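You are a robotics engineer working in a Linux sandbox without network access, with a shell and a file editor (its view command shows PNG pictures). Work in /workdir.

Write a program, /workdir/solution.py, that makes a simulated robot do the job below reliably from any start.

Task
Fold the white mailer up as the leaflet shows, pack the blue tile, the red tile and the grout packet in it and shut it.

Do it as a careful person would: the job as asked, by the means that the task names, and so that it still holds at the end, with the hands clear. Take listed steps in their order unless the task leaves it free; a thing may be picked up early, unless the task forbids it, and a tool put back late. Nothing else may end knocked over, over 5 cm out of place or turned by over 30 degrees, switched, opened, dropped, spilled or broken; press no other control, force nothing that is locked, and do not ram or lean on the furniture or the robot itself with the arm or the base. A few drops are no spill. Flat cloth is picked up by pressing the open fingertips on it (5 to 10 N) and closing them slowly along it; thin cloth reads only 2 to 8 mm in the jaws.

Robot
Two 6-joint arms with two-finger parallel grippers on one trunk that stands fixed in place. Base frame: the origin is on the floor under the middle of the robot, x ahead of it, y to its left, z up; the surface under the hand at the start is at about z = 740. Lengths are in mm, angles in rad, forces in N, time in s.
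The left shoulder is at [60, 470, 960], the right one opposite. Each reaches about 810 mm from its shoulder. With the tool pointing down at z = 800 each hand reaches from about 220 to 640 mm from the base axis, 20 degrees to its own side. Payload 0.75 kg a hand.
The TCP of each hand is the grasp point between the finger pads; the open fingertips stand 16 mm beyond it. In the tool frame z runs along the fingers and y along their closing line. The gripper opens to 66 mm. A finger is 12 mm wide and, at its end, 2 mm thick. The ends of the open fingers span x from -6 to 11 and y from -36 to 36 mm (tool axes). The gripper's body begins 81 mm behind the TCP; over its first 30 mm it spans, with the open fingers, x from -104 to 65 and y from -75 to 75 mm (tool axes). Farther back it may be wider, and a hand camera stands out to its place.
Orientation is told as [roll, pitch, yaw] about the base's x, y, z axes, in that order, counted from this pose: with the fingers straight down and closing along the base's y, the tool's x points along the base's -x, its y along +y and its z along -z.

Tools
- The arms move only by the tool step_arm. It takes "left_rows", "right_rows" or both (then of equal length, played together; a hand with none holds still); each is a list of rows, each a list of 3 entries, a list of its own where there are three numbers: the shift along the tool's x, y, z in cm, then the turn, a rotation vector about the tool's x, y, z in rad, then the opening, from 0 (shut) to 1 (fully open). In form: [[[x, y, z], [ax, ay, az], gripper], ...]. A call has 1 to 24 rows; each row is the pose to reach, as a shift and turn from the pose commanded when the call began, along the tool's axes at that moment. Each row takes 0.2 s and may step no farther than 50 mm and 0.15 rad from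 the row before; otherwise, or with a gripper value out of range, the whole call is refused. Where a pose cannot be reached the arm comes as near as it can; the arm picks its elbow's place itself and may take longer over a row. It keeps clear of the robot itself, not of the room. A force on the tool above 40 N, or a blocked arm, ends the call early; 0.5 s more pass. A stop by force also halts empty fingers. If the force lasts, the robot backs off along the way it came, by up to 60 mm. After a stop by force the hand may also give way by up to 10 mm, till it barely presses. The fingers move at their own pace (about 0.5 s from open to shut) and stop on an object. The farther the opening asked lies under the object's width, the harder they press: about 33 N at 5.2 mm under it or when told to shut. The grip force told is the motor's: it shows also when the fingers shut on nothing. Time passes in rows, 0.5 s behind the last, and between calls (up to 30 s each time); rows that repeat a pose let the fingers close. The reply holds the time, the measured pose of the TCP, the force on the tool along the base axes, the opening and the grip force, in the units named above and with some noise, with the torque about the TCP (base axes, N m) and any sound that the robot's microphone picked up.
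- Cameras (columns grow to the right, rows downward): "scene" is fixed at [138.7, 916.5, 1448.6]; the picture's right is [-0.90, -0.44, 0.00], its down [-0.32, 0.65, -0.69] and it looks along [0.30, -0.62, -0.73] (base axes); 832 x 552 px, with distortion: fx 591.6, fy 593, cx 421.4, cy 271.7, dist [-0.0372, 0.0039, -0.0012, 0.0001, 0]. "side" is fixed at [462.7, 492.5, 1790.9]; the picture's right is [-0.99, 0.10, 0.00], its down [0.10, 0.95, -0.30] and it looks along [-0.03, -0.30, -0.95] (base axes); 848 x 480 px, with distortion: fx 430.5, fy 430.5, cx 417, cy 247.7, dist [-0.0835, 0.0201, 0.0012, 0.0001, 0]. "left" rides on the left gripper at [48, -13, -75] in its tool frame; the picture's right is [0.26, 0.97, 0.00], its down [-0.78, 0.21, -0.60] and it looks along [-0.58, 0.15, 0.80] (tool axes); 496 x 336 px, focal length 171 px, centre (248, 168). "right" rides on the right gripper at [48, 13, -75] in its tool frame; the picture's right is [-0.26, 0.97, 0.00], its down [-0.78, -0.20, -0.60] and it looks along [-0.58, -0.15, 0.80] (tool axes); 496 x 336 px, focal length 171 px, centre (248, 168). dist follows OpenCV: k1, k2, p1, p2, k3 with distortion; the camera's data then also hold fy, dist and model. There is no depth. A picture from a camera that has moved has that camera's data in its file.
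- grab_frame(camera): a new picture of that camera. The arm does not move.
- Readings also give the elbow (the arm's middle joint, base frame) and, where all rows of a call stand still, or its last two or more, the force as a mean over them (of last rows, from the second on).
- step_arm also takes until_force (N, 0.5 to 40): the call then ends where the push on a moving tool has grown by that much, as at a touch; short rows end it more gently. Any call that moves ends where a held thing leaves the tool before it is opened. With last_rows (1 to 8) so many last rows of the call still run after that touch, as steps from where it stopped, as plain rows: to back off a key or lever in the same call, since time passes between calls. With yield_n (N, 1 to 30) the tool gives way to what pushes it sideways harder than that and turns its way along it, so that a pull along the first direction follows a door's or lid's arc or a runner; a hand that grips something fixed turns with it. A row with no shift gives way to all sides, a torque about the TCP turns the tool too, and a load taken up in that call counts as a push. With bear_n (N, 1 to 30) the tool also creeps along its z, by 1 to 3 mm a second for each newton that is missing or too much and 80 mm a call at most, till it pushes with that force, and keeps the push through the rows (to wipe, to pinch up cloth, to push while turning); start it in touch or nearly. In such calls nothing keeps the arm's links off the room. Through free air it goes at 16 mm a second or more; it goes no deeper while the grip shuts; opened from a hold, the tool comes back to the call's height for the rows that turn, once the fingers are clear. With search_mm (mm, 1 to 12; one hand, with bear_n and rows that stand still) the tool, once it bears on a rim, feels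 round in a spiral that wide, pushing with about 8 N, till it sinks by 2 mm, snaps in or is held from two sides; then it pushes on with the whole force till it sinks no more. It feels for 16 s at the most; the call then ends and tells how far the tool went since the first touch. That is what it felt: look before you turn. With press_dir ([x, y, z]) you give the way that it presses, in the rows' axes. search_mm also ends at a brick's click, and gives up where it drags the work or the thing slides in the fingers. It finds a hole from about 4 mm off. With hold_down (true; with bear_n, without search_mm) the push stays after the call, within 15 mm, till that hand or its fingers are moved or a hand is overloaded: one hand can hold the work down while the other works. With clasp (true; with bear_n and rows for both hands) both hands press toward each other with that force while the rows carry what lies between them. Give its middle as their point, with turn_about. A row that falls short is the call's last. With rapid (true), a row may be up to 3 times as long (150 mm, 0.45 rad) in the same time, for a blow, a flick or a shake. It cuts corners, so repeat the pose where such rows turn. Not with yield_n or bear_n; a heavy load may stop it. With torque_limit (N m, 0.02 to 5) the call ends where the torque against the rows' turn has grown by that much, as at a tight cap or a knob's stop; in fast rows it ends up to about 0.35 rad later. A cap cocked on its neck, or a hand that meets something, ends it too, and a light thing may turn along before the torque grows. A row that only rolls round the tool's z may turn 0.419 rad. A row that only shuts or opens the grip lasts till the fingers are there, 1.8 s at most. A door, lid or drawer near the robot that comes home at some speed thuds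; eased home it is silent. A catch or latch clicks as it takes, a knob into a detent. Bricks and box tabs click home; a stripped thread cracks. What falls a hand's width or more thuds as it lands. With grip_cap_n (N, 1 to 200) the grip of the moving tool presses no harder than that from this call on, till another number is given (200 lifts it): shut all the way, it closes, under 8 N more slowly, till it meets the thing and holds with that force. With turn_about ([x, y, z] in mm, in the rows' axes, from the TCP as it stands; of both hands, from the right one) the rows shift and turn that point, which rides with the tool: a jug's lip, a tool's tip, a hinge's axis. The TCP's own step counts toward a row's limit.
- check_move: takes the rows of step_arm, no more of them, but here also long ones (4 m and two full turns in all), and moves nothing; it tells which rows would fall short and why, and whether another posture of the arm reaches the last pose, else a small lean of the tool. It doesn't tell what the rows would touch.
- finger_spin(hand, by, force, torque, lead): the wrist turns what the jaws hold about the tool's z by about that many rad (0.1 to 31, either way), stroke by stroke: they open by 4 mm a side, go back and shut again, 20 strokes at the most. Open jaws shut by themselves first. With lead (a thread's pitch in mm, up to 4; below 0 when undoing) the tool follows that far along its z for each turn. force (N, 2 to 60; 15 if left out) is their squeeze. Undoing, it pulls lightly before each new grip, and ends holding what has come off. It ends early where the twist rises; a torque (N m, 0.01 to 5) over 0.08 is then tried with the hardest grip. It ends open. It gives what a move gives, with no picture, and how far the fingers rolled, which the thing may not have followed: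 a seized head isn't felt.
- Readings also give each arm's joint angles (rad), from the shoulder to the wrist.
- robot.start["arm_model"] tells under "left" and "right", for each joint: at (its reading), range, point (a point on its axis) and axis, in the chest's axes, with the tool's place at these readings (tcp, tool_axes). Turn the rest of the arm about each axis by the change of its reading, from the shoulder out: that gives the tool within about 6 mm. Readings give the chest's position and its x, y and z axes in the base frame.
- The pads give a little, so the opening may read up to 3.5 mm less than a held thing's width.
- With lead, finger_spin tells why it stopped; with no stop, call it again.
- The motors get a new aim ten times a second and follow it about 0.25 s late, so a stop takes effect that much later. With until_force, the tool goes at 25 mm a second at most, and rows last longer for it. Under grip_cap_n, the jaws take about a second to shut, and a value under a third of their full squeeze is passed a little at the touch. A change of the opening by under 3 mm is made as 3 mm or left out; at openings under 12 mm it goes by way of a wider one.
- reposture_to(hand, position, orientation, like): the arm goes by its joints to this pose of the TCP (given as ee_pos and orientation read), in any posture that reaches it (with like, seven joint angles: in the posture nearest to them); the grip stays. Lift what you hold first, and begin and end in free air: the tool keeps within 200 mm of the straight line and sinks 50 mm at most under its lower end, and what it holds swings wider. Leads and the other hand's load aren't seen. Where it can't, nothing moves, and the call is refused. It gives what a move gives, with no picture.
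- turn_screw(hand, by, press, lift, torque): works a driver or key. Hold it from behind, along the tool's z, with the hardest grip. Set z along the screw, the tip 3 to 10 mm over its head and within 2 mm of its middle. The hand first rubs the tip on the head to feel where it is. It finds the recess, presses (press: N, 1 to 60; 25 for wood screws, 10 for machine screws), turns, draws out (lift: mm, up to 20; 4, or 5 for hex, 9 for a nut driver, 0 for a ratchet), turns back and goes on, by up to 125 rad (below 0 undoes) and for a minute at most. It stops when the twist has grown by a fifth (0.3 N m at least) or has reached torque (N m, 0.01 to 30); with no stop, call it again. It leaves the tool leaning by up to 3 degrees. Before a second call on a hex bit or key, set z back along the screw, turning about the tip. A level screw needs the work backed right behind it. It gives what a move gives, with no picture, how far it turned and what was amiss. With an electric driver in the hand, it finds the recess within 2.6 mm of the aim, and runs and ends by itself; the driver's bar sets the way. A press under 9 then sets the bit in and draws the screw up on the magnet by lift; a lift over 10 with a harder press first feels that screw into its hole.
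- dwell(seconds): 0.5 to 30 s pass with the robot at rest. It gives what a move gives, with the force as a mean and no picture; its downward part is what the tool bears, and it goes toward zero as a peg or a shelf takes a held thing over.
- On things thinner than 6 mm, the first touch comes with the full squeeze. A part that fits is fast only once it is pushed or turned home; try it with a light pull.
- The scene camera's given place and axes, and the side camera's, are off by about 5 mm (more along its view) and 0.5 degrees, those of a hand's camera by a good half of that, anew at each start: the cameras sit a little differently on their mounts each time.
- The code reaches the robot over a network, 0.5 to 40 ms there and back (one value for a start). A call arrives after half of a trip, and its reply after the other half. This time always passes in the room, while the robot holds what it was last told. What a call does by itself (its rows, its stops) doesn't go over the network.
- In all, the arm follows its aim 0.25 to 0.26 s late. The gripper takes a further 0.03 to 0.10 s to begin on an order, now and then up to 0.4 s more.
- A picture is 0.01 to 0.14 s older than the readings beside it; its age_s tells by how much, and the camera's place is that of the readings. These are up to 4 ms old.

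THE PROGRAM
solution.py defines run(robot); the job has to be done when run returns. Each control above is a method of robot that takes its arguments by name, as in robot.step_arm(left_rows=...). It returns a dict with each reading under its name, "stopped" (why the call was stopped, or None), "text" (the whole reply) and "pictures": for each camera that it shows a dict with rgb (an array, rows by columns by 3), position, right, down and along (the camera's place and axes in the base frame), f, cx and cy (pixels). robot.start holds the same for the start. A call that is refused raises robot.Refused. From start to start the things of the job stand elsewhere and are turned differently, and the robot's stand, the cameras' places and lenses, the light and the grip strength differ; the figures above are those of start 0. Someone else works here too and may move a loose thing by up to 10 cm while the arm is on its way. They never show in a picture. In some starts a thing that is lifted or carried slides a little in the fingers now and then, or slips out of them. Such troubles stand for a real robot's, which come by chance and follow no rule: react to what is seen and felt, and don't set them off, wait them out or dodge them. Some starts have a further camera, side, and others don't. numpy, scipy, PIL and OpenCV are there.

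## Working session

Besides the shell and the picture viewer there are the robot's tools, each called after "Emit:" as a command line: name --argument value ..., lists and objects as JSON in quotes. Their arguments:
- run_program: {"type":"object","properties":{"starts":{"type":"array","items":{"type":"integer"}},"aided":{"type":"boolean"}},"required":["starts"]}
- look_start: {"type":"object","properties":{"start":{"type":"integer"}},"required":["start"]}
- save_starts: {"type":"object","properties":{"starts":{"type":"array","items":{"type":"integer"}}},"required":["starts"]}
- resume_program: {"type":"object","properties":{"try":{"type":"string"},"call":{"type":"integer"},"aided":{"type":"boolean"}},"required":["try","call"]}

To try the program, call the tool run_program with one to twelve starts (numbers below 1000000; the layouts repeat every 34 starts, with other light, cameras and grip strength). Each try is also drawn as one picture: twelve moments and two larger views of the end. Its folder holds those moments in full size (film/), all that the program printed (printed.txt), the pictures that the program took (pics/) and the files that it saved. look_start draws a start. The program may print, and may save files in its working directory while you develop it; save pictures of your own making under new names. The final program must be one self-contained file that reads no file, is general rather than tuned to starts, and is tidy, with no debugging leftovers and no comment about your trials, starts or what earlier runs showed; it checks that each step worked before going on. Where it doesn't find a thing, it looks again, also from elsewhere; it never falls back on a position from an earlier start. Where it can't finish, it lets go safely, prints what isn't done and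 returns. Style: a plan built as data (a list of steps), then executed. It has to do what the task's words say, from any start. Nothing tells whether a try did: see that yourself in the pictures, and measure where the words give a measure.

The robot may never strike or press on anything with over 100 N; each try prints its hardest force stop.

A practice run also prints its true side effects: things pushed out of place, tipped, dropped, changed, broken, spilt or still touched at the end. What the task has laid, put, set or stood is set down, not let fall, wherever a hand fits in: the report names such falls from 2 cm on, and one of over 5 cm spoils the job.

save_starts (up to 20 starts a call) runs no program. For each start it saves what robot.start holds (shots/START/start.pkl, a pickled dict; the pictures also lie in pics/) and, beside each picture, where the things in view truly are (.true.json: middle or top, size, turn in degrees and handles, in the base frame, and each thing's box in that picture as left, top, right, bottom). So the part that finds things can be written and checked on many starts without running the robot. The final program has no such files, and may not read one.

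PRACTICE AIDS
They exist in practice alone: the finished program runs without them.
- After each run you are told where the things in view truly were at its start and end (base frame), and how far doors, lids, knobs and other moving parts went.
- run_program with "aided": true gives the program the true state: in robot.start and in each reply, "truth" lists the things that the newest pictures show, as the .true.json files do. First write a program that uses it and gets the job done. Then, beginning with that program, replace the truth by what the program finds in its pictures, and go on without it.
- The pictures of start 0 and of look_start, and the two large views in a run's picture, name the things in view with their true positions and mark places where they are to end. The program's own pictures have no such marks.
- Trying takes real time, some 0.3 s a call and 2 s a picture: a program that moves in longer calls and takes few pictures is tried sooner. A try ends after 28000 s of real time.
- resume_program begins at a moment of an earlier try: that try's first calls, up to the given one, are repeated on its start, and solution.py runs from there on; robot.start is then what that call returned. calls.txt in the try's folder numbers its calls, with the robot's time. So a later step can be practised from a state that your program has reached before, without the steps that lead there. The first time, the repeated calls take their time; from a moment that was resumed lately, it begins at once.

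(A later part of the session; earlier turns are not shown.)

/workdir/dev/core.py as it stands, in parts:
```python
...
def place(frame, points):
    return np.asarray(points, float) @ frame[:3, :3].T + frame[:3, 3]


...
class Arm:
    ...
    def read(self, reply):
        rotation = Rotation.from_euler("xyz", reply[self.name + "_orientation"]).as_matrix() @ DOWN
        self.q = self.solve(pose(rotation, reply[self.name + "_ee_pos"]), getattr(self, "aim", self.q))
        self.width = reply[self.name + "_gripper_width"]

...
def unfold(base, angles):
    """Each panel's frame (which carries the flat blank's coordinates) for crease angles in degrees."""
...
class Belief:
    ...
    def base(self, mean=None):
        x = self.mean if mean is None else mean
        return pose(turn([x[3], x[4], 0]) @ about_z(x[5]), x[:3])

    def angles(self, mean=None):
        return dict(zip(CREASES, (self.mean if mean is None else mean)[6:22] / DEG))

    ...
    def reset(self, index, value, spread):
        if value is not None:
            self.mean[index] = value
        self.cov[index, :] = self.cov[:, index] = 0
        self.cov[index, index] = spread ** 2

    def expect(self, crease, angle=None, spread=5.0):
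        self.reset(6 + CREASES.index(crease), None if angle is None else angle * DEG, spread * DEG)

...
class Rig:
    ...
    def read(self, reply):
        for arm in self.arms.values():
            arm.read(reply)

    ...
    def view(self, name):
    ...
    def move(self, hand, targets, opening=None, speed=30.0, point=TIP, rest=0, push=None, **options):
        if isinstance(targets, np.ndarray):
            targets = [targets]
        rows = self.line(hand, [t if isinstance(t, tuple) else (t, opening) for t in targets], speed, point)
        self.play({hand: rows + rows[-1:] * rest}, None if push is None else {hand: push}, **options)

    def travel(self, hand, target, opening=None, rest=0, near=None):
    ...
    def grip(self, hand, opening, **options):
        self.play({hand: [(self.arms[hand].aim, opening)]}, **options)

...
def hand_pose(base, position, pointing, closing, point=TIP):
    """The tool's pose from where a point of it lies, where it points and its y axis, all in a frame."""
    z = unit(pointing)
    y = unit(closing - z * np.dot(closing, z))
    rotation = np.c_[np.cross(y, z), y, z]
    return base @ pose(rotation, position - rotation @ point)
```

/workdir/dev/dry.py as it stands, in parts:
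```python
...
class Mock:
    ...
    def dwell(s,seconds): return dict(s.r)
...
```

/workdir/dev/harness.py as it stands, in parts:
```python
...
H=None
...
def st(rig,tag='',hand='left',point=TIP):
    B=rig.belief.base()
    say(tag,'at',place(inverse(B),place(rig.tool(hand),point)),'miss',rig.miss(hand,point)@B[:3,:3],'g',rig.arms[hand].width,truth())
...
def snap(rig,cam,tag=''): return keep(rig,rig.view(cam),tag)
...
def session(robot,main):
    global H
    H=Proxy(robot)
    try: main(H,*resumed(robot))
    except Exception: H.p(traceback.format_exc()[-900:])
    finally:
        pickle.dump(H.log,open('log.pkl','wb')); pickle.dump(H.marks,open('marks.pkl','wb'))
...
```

View /workdir/view/sheet.png

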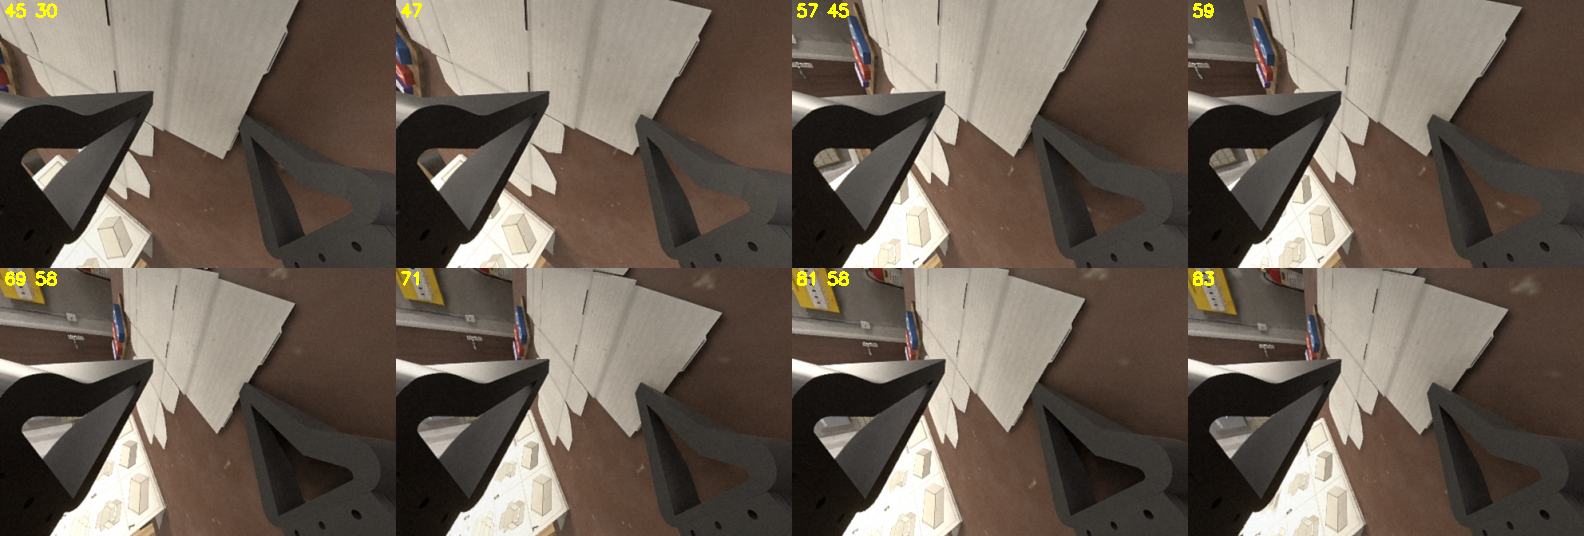

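```bash
cd /workdir/dev; python3 - <<'E'
s=open('exp.py').read()
open('common.py','w').write(s[:s.index('def main')].replace("def run(robot): session(robot,main)\n","").replace("round(b.fit([v],(24,16,12,8,6,4,3,2.5),True),2)","int(100*b.fit([v],(24,16,12,8,6,4,3,2.5),True))")+'''
def sync(H,rig,look='left'):
    b=rig.belief; m=H.th['white mailer']; b.reset(0,m['centre'][0],1.5); b.reset(1,m['centre'][1],1.5); b.reset(5,m['yaw']*DEG,.7*DEG)
    for k,v in H.angles(False).items(): b.expect(k,v,.3)
    if look: b.fit([rig.view(look)],(5,3,2.5))
''')
E
cat > exp.py <<'E'
from common import *
def run(robot): session(robot,main)
def main(H,rig,at):
    if rig is None: rig=calibrate(H)
    b=rig.belief; B=b.base()
    LF=np.array([3,35.3,16.])
    hold=lambda w: tool_at(place(B,[205,0,w]),45,70,60)
    rig.travel('right',hold(60),0); rig.move('right',hold(2),speed=8); rig.move('right',hold(1),push=[0,0,-8]); st(rig,'hold','right')
    for tilt,w in [(58,-1),(40,-1),(15,-1)]:
        B=b.base(); P=lambda u,w: hand_pose(B,[u,0,w],lean(tilt,0),[-1,0,0],LF)
        rig.move('left',P(-245,30),66); sync(H,rig); B=b.base()
        rig.move('left',[P(-243,6),P(-240,w)],speed=4)
        rig.move('left',P(-226,w),speed=3); snap(rig,'left',tilt); st(rig,tilt,point=LF)
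        rig.move('left',P(-225,8),speed=2); snap(rig,'left'); st(rig,'up',point=LF)
        rig.move('left',P(-220,20),speed=2); snap(rig,'left'); st(rig,'up',point=LF)
        rig.move('left',[P(-250,20),P(-250,30)],speed=8); snap(rig,'left'); st(rig,'free')
    rig.move('right',hold(80))
    # one hand, across the left back ear / wing
    IN=np.array([3,-33,16.])
    for u,v in ((-84,200),):
        P=lambda w,t=0: hand_pose(b.base(),[u,v,w],lean(t,0),[-1,0,0],IN)
        rig.move('left',P(60),66); sync(H,rig); rig.move('left',[P(10,1.4),P(0,1.4)],speed=5); rig.move('left',P(0,1.4),push=[0,0,-4]); snap(rig,'left'); st(rig,'down',point=IN)
        rig.move('left',P(0,1.4),56,push=[0,0,-4]); snap(rig,'left'); st(rig,'pinch',point=IN)
        rig.move('left',P(0,-12),speed=2,push=[0,0,-4],point=IN); snap(rig,'left'); st(rig,'roll',point=IN)
        rig.move('left',P(0,-12),40,push=[0,0,-4]); snap(rig,'left'); st(rig,'pinch',point=IN)
        rig.grip('left',66); rig.move('left',P(60)); st(rig,'free')
E
python3 dry.py 1 8 cal
```

```text
call 36
dry ok t=127
```

Emit:
resume_program --try "008_start1" --call 36 --aided true

```text
start 1: the program ran to its end; ended at 130 s after 50 calls; force stops 0; side effects: none; picture: runs/009_start1/film.png
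truly, at the start (base frame, mm): white mailer middle [390.0, 321.0, 741.0], turned -90.0 degrees; blue tile middle [459.0, 5.0, 757.0], turned -127.0 degrees; white mailer inside top [394.0, 321.0, 742.0], turned -90.0 degrees; red tile middle [525.0, -48.0, 757.0], turned -127.0 degrees; grout packet middle [591.0, -101.0, 758.0], turned -132.0 degrees; white mailer front wall middle [296.0, 321.0, 741.0], turned to 0.0 degrees (shut 90.0, open 0.0); white mailer right outer wall middle [390.0, 191.0, 741.0], turned to 0.0 degrees (shut 90.0, open 0.0); white mailer back wall middle [486.0, 320.0, 741.0], turned to -0.0 degrees (shut 90.0, open 0.0); white mailer right front ear middle [296.0, 201.0, 741.0], turned to -0.0 degrees (shut 90.0, open 0.0); white mailer right back ear middle [483.0, 200.0, 741.0], turned to 0.0 degrees (shut 90.0, open 0.0); white mailer right wall top middle [390.0, 155.0, 741.0], turned to 0.0 degrees (shut 90.0, open 0.0); white mailer left outer wall middle [391.0, 451.0, 741.0], turned to -0.0 degrees (shut 90.0, open 0.0); white mailer right inner wall middle [389.0, 119.0, 741.0], turned to 0.0 degrees (shut 90.0, open 0.0); white mailer left front ear middle [298.0, 442.0, 741.0], turned to -0.0 degrees (shut 90.0, open 0.0); white mailer left back ear middle [485.0, 441.0, 741.0], turned to 0.0 degrees (shut 90.0, open 0.0); white mailer lid middle [579.0, 320.0, 741.0], turned to 0.0 degrees (shut 90.0, open 0.0)
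truly, at the end (base frame, mm): white mailer middle [392.0, 314.0, 741.0], turned -92.0 degrees; blue tile middle [459.0, 5.0, 757.0], turned -127.0 degrees; white mailer inside top [396.0, 314.0, 742.0], turned -92.0 degrees; red tile middle [525.0, -48.0, 757.0], turned -127.0 degrees; grout packet middle [591.0, -101.0, 758.0], turned -132.0 degrees; white mailer left lid wing middle [586.0, 421.0, 741.0], turned to -0.0 degrees (shut 90.0, open 0.0); white mailer right inner wall middle [385.0, 112.0, 741.0], turned to 0.0 degrees (shut 90.0, open 0.0); white mailer right wall top middle [386.0, 148.0, 741.0], turned to -0.0 degrees (shut 90.0, open 0.0); white mailer right outer wall middle [387.0, 185.0, 741.0], turned to -0.0 degrees (shut 90.0, open 0.0); white mailer left back ear middle [490.0, 432.0, 741.0], turned to 0.1 degrees (shut 90.0, open 0.0); white mailer lid middle [581.0, 308.0, 741.0], turned to 0.0 degrees (shut 90.0, open 0.0); white mailer right back ear middle [481.0, 190.0, 741.0], turned to 0.0 degrees (shut 90.0, open 0.0); white mailer right front ear middle [294.0, 197.0, 741.0], turned to 0.0 degrees (shut 90.0, open 0.0); white mailer tuck flap middle [671.0, 305.0, 741.0], turned to 0.1 degrees (shut 90.0, open 0.0); white mailer back wall middle [487.0, 311.0, 741.0], turned to -0.0 degrees (shut 90.0, open 0.0); white mailer left outer wall middle [397.0, 444.0, 741.0], turned to -0.0 degrees (shut 90.0, open 0.0)
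truly, parts that move: white mailer front wall turns from 90 (shut) to 0 (open) degrees: 0 at the start, 0 to 0 on the way, 0 at the end; white mailer right outer wall turns from 90 (shut) to 0 (open) degrees: 0 at the start, 0 to 0 on the way, -0 at the end; white mailer back wall turns from 90 (shut) to 0 (open) degrees: -0 at the start, -0 to -0 on the way, -0 at the end; white mailer right front ear turns from 90 (shut) to 0 (open) degrees: -0 at the start, -0 to -0 on the way, 0 at the end; white mailer right back ear turns from 90 (shut) to 0 (open) degrees: 0 at the start, 0 to 0 on the way, 0 at the end; white mailer right wall top turns from 90 (shut) to 0 (open) degrees: 0 at the start, 0 to 0 on the way, -0 at the end; white mailer left outer wall turns from 90 (shut) to 0 (open) degrees: -0 at the start, -0 to 0.5 on the way, -0 at the end; white mailer right inner wall turns from 90 (shut) to 0 (open) degrees: 0 at the start, 0 to 0 on the way, 0 at the end
```

```bash
cd /workdir; ./last 4 .8
```

```text
08:49
36 resumed 008_start1 cal 0.6
39 hold at [202.6  -0.4   4.9] miss [ 2.4  0.4 -3.9] g 0.0 | T 391 322 741 -90 t0 
44 58 at [-235.5    0.1    0.2] miss [ 9.5 -0.1 -1.2] g 66.0 | T 391 322 741 -90 t0 
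46 up at [-234.8    0.     8.9] miss [ 9.8 -0.  -0.9] g 66.0 | T 391 322 741 -90 t0 lr=4 li=4
48 up at [-231.7    0.1   21.6] miss [11.7 -0.1 -1.6] g 66.0 | T 391 322 741 -90 t0 lr=9 li=9
50 free at [-230.2   -1.5   59.3] miss [-1.1  1.5  0.7] g 66.0 | T 391 322 741 -90 t0 
55 40 at [-236.3   -0.8   -0.3] miss [10.3  0.8 -0.7] g 66.0 | T 391 322 741 -90 t0 
57 up at [-224.8   -0.6    7.9] miss [-0.2  0.6  0.1] g 66.0 | T 391 322 741 -90 t0 
59 up at [-220.8   -0.9   19.4] miss [0.8 0.9 0.6] g 66.0 | T 391 322 741 -90 t0 
61 free at [-222.6   -1.1   52.2] miss [-0.4  1.1  0.5] g 66.0 | T 391 322 741 -90 t0 
66 15 at [-236.9   -1.1    0.7] miss [10.9  1.1 -1.7] g 66.0 | T 391 322 741 -90 t0 
68 up at [-225.5   -0.6    8. ] miss [ 0.5  0.6 -0.1] g 66.0 | T 391 322 741 -90 t0 lr=1 li=1
70 up at [-220.4    0.1   19.4] miss [ 0.4 -0.1  0.6] g 66.0 | T 391 322 741 -90 t0 lr=1 li=1
72 free at [-217.7    0.8   39.2] miss [ 1.8 -0.8 -0.1] g 66.0 | T 391 322 741 -90 t0 lr=1 li=1
78 down at [-83.2 198.6   1.5] miss [-0.8  1.4 -1.5] g 66.0 | T 392 321 741 -91 t0 
80 pinch at [-83.  198.8   1.6] miss [-1.   1.2 -1.6] g 58.5 | T 391 320 741 -91 t0 
82 roll at [-83.6 200.4   1.4] miss [-0.4 -0.4 -1.4] g 56.8 | T 392 321 741 -91 t0 lw=14
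84 pinch at [-84.5 200.4  -0.9] miss [ 0.5 -0.4  0.9] g 39.8 | T 392 318 741 -91 t0 
86 free at [-118.9  201.9   62.4] miss [ 1.9 -1.9 -2.4] g 65.6 | T 392 314 741 -92 t0 
```

View /workdir/view/sheet.png

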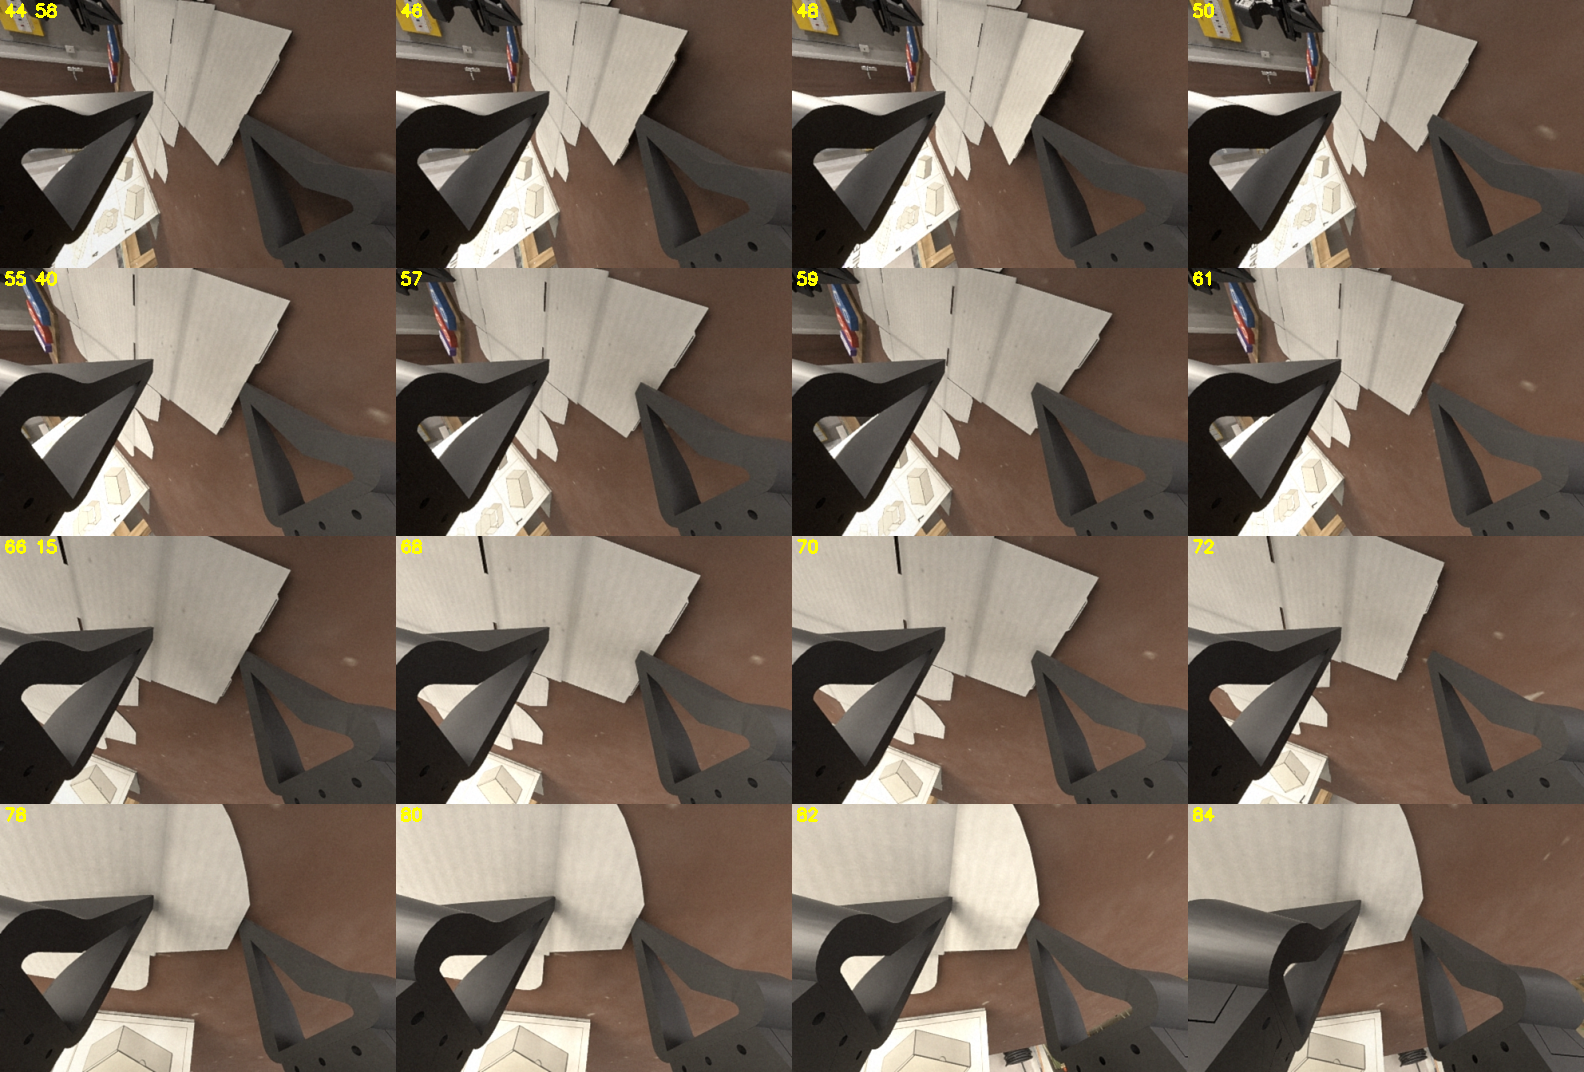

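```bash
cd /workdir/dev; cat >> common.py <<'E'
def on_panel(b,name,uv,pointing,sign=1,point=TIP,w=0,**ang):
    a=b.angles(); a.update({k.replace('_',' '):v for k,v in ang.items()})
    return hand_pose(unfold(b.base(),a)[name],[*uv,w],pointing,np.array([0,0,sign*1.]),point)
E
cat > exp.py <<'E'
from common import *
def run(robot): session(robot,main)
def main(H,rig,at):
    if rig is None: rig=calibrate(H)
    b=rig.belief; B=b.base()
    IN=np.array([3,-29,16.])
    P=lambda w,t=0: hand_pose(b.base(),[-87.5,200,w],lean(t,0),[-1,0,0],IN)
    rig.travel('left',P(60),66); sync(H,rig); rig.move('left',[P(10,1.4),P(0,1.4)],speed=5); rig.move('left',P(0,1.4),push=[0,0,-4])
    rig.move('left',P(0,1.4),56,push=[0,0,-4])
    for t in (25,52):
        rig.move('left',P(0,-t),speed=4,push=[0,0,-3],point=IN); snap(rig,'left'); st(rig,'roll',point=IN)
    rig.grip('left',66); rig.move('left',[P(70,-52),P(70,30)]); snap(rig,'left'); st(rig,'free')
    for goal in (70,90,120,150):
        sync(H,rig); a=max(b.angles()['left wing'],20)
        G=lambda a,d=0: on_panel(b,'left wing',(-135-d,200),[np.cos(max(0,35-a)*DEG),0,-np.sin(max(0,35-a)*DEG)],-1,left_wing=a)
        rig.move('left',G(a,30),30); rig.move('left',G(a),speed=10); rig.grip('left',0)
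        rig.move('left',[G(x) for x in np.linspace(a,goal,int(abs(goal-a)/5)+2)]); st(rig,'held')
        rig.grip('left',66); rig.move('left',G(goal,40)); snap(rig,'left'); st(rig,'free'); H.dwell(seconds=5); st(rig,'5s')
    H.dwell(seconds=25); st(rig,'30s');  H.dwell(seconds=30); st(rig,'60s')
E
python3 dry.py 1 8 cal
```

```text
call 36
  File "/workdir/dev/harness.py", line 55, in session
    try: main(H,*resumed(robot))
         ~~~~^^^^^^^^^^^^^^^^^^^
  File "/workdir/dev/exp.py", line 11, in main
    rig.move('left',P(0,-t),speed=4,push=[0,0,-3],point=IN); snap(rig,'left'); st(rig,'roll',point=IN)
    ~~~~~~~~^^^^^^^^^^^^^^^^^^^^^^^^^^^^^^^^^^^^^^^^^^^^^^^
  File "/workdir/dev/core.py", line 666, in move
    self.play({hand: rows + rows[-1:] * rest}, None if push is None else {hand: push}, **options)
    ~~~~~~~~~^^^^^^^^^^^^^^^^^^^^^^^^^^^^^^^^^^^^^^^^^^^^^^^^^^^^^^^^^^^^^^^^^^^^^^^^^^^^^^^^^^^^
  File "/workdir/dev/core.py", line 631, in play
    raise Failure(f"the {hand} arm cannot reach that far")
core.Failure: the left arm cannot reach that far
```

Emit:
resume_program --try "008_start1" --call 36 --aided true

```text
start 1: the program ran to its end; ended at 86 s after 7 calls; force stops 0; side effects: sample box left dust is still touched; picture: runs/010_start1/film.png
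truly, at the start (base frame, mm): white mailer middle [390.0, 321.0, 741.0], turned -90.0 degrees; blue tile middle [459.0, 5.0, 757.0], turned -127.0 degrees; white mailer inside top [394.0, 321.0, 742.0], turned -90.0 degrees; red tile middle [525.0, -48.0, 757.0], turned -127.0 degrees; grout packet middle [591.0, -101.0, 758.0], turned -132.0 degrees; white mailer front wall middle [296.0, 321.0, 741.0], turned to 0.0 degrees (shut 90.0, open 0.0); white mailer right outer wall middle [390.0, 191.0, 741.0], turned to 0.0 degrees (shut 90.0, open 0.0); white mailer back wall middle [486.0, 320.0, 741.0], turned to -0.0 degrees (shut 90.0, open 0.0); white mailer right front ear middle [296.0, 201.0, 741.0], turned to -0.0 degrees (shut 90.0, open 0.0); white mailer right back ear middle [483.0, 200.0, 741.0], turned to 0.0 degrees (shut 90.0, open 0.0); white mailer right wall top middle [390.0, 155.0, 741.0], turned to 0.0 degrees (shut 90.0, open 0.0); white mailer left outer wall middle [391.0, 451.0, 741.0], turned to -0.0 degrees (shut 90.0, open 0.0); white mailer right inner wall middle [389.0, 119.0, 741.0], turned to 0.0 degrees (shut 90.0, open 0.0); white mailer left front ear middle [298.0, 442.0, 741.0], turned to -0.0 degrees (shut 90.0, open 0.0); white mailer left back ear middle [485.0, 441.0, 741.0], turned to 0.0 degrees (shut 90.0, open 0.0); white mailer lid middle [579.0, 320.0, 741.0], turned to 0.0 degrees (shut 90.0, open 0.0)
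truly, at the end (base frame, mm): white mailer middle [390.0, 321.0, 741.0], turned -91.0 degrees; blue tile middle [459.0, 5.0, 757.0], turned -127.0 degrees; white mailer inside top [394.0, 321.0, 742.0], turned -91.0 degrees; red tile middle [525.0, -48.0, 757.0], turned -127.0 degrees; grout packet middle [591.0, -101.0, 758.0], turned -132.0 degrees; white mailer left lid wing middle [582.0, 429.0, 752.0], turned to 26.3 degrees (shut 90.0, open 0.0); white mailer lid middle [579.0, 319.0, 741.0], turned to -0.0 degrees (shut 90.0, open 0.0); white mailer left back ear middle [485.0, 440.0, 741.0], turned to 0.1 degrees (shut 90.0, open 0.0); white mailer tuck flap middle [670.0, 317.0, 741.0], turned to 0.0 degrees (shut 90.0, open 0.0); white mailer back wall middle [485.0, 320.0, 741.0], turned to -0.0 degrees (shut 90.0, open 0.0); white mailer left outer wall middle [392.0, 451.0, 741.0], turned to 0.0 degrees (shut 90.0, open 0.0); white mailer left wall top middle [392.0, 487.0, 741.0], turned to 0.0 degrees (shut 90.0, open 0.0); white mailer right lid wing middle [579.0, 205.0, 741.0], turned to 0.0 degrees (shut 90.0, open 0.0); white mailer left inner wall middle [393.0, 523.0, 741.0], turned to 0.0 degrees (shut 90.0, open 0.0); white mailer right back ear middle [482.0, 199.0, 741.0], turned to 0.0 degrees (shut 90.0, open 0.0); white mailer left front ear middle [298.0, 443.0, 741.0], turned to 0.0 degrees (shut 90.0, open 0.0)
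truly, parts that move: white mailer front wall turns from 90 (shut) to 0 (open) degrees: 0 at the start, 0 to 0 on the way, 0 at the end; white mailer right outer wall turns from 90 (shut) to 0 (open) degrees: 0 at the start, 0 to 0 on the way, 0 at the end; white mailer back wall turns from 90 (shut) to 0 (open) degrees: -0 at the start, -0 to -0 on the way, -0 at the end; white mailer right front ear turns from 90 (shut) to 0 (open) degrees: -0 at the start, -0 to -0 on the way, -0 at the end; white mailer right back ear turns from 90 (shut) to 0 (open) degrees: 0 at the start, 0 to 0 on the way, 0 at the end; white mailer right wall top turns from 90 (shut) to 0 (open) degrees: 0 at the start, 0 to 0 on the way, 0 at the end; white mailer left outer wall turns from 90 (shut) to 0 (open) degrees: -0 at the start, -0 to -0 on the way, 0 at the end; white mailer right inner wall turns from 90 (shut) to 0 (open) degrees: 0 at the start, 0 to 0 on the way, 0 at the end
```

```bash
cd /workdir; ./last 4 .7
```

```text
08:50
36 resumed 008_start1 cal 0.6
43 roll at [-87.7 200.7   2.6] miss [ 0.2 -0.7 -2.6] g 56.8 | T 390 321 741 -91 t0 lw=26
Traceback (most recent call last):
  File "/workdir/dev/harness.py", line 55, in session
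    try: main(H,*resumed(robot))
         ~~~~^^^^^^^^^^^^^^^^^^^
  File "/workdir/dev/exp.py", line 11, in main
    rig.move('left',P(0,-t),speed=4,push=[0,0,-3],point=IN); snap(rig,'left'); st(rig,'roll',point=IN)
    ~~~~~~~~^^^^^^^^^^^^^^^^^^^^^^^^^^^^^^^^^^^^^^^^^^^^^^^
  File "/workdir/dev/core.py", line 666, in move
    self.play({hand: rows + rows[-1:] * rest}, None if push is None else {hand: push}, **options)
    ~~~~~~~~~^^^^^^^^^^^^^^^^^^^^^^^^^^^^^^^^^^^^^^^^^^^^^^^^^^^^^^^^^^^^^^^^^^^^^^^^^^^^^^^^^^^^
  File "/workdir/dev/core.py", line 631, in play
    raise Failure(f"the {hand} arm cannot reach that far")
core.Failure: the left arm cannot reach that far
```

```bash
cd /workdir; ls; wc -l dev/*.py; cat solution.py
```

```text
dev
last
pics
runs
shots
solution.py
start0
view
   27 dev/common.py
  704 dev/core.py
   27 dev/dry.py
   19 dev/exp.py
   15 dev/geom.py
   68 dev/harness.py
  136 dev/lib.py
   13 dev/sheet.py
   16 dev/survey.py
   29 dev/t1.py
   39 dev/t2.py
   30 dev/t3.py
   10 dev/t4.py
   23 dev/t5.py
   25 dev/t6.py
  129 dev/vis.py
 1310 total
import sys, traceback
sys.path.insert(0, '/workdir/dev')
def run(robot):
    import exp
    exp.run(robot)
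```

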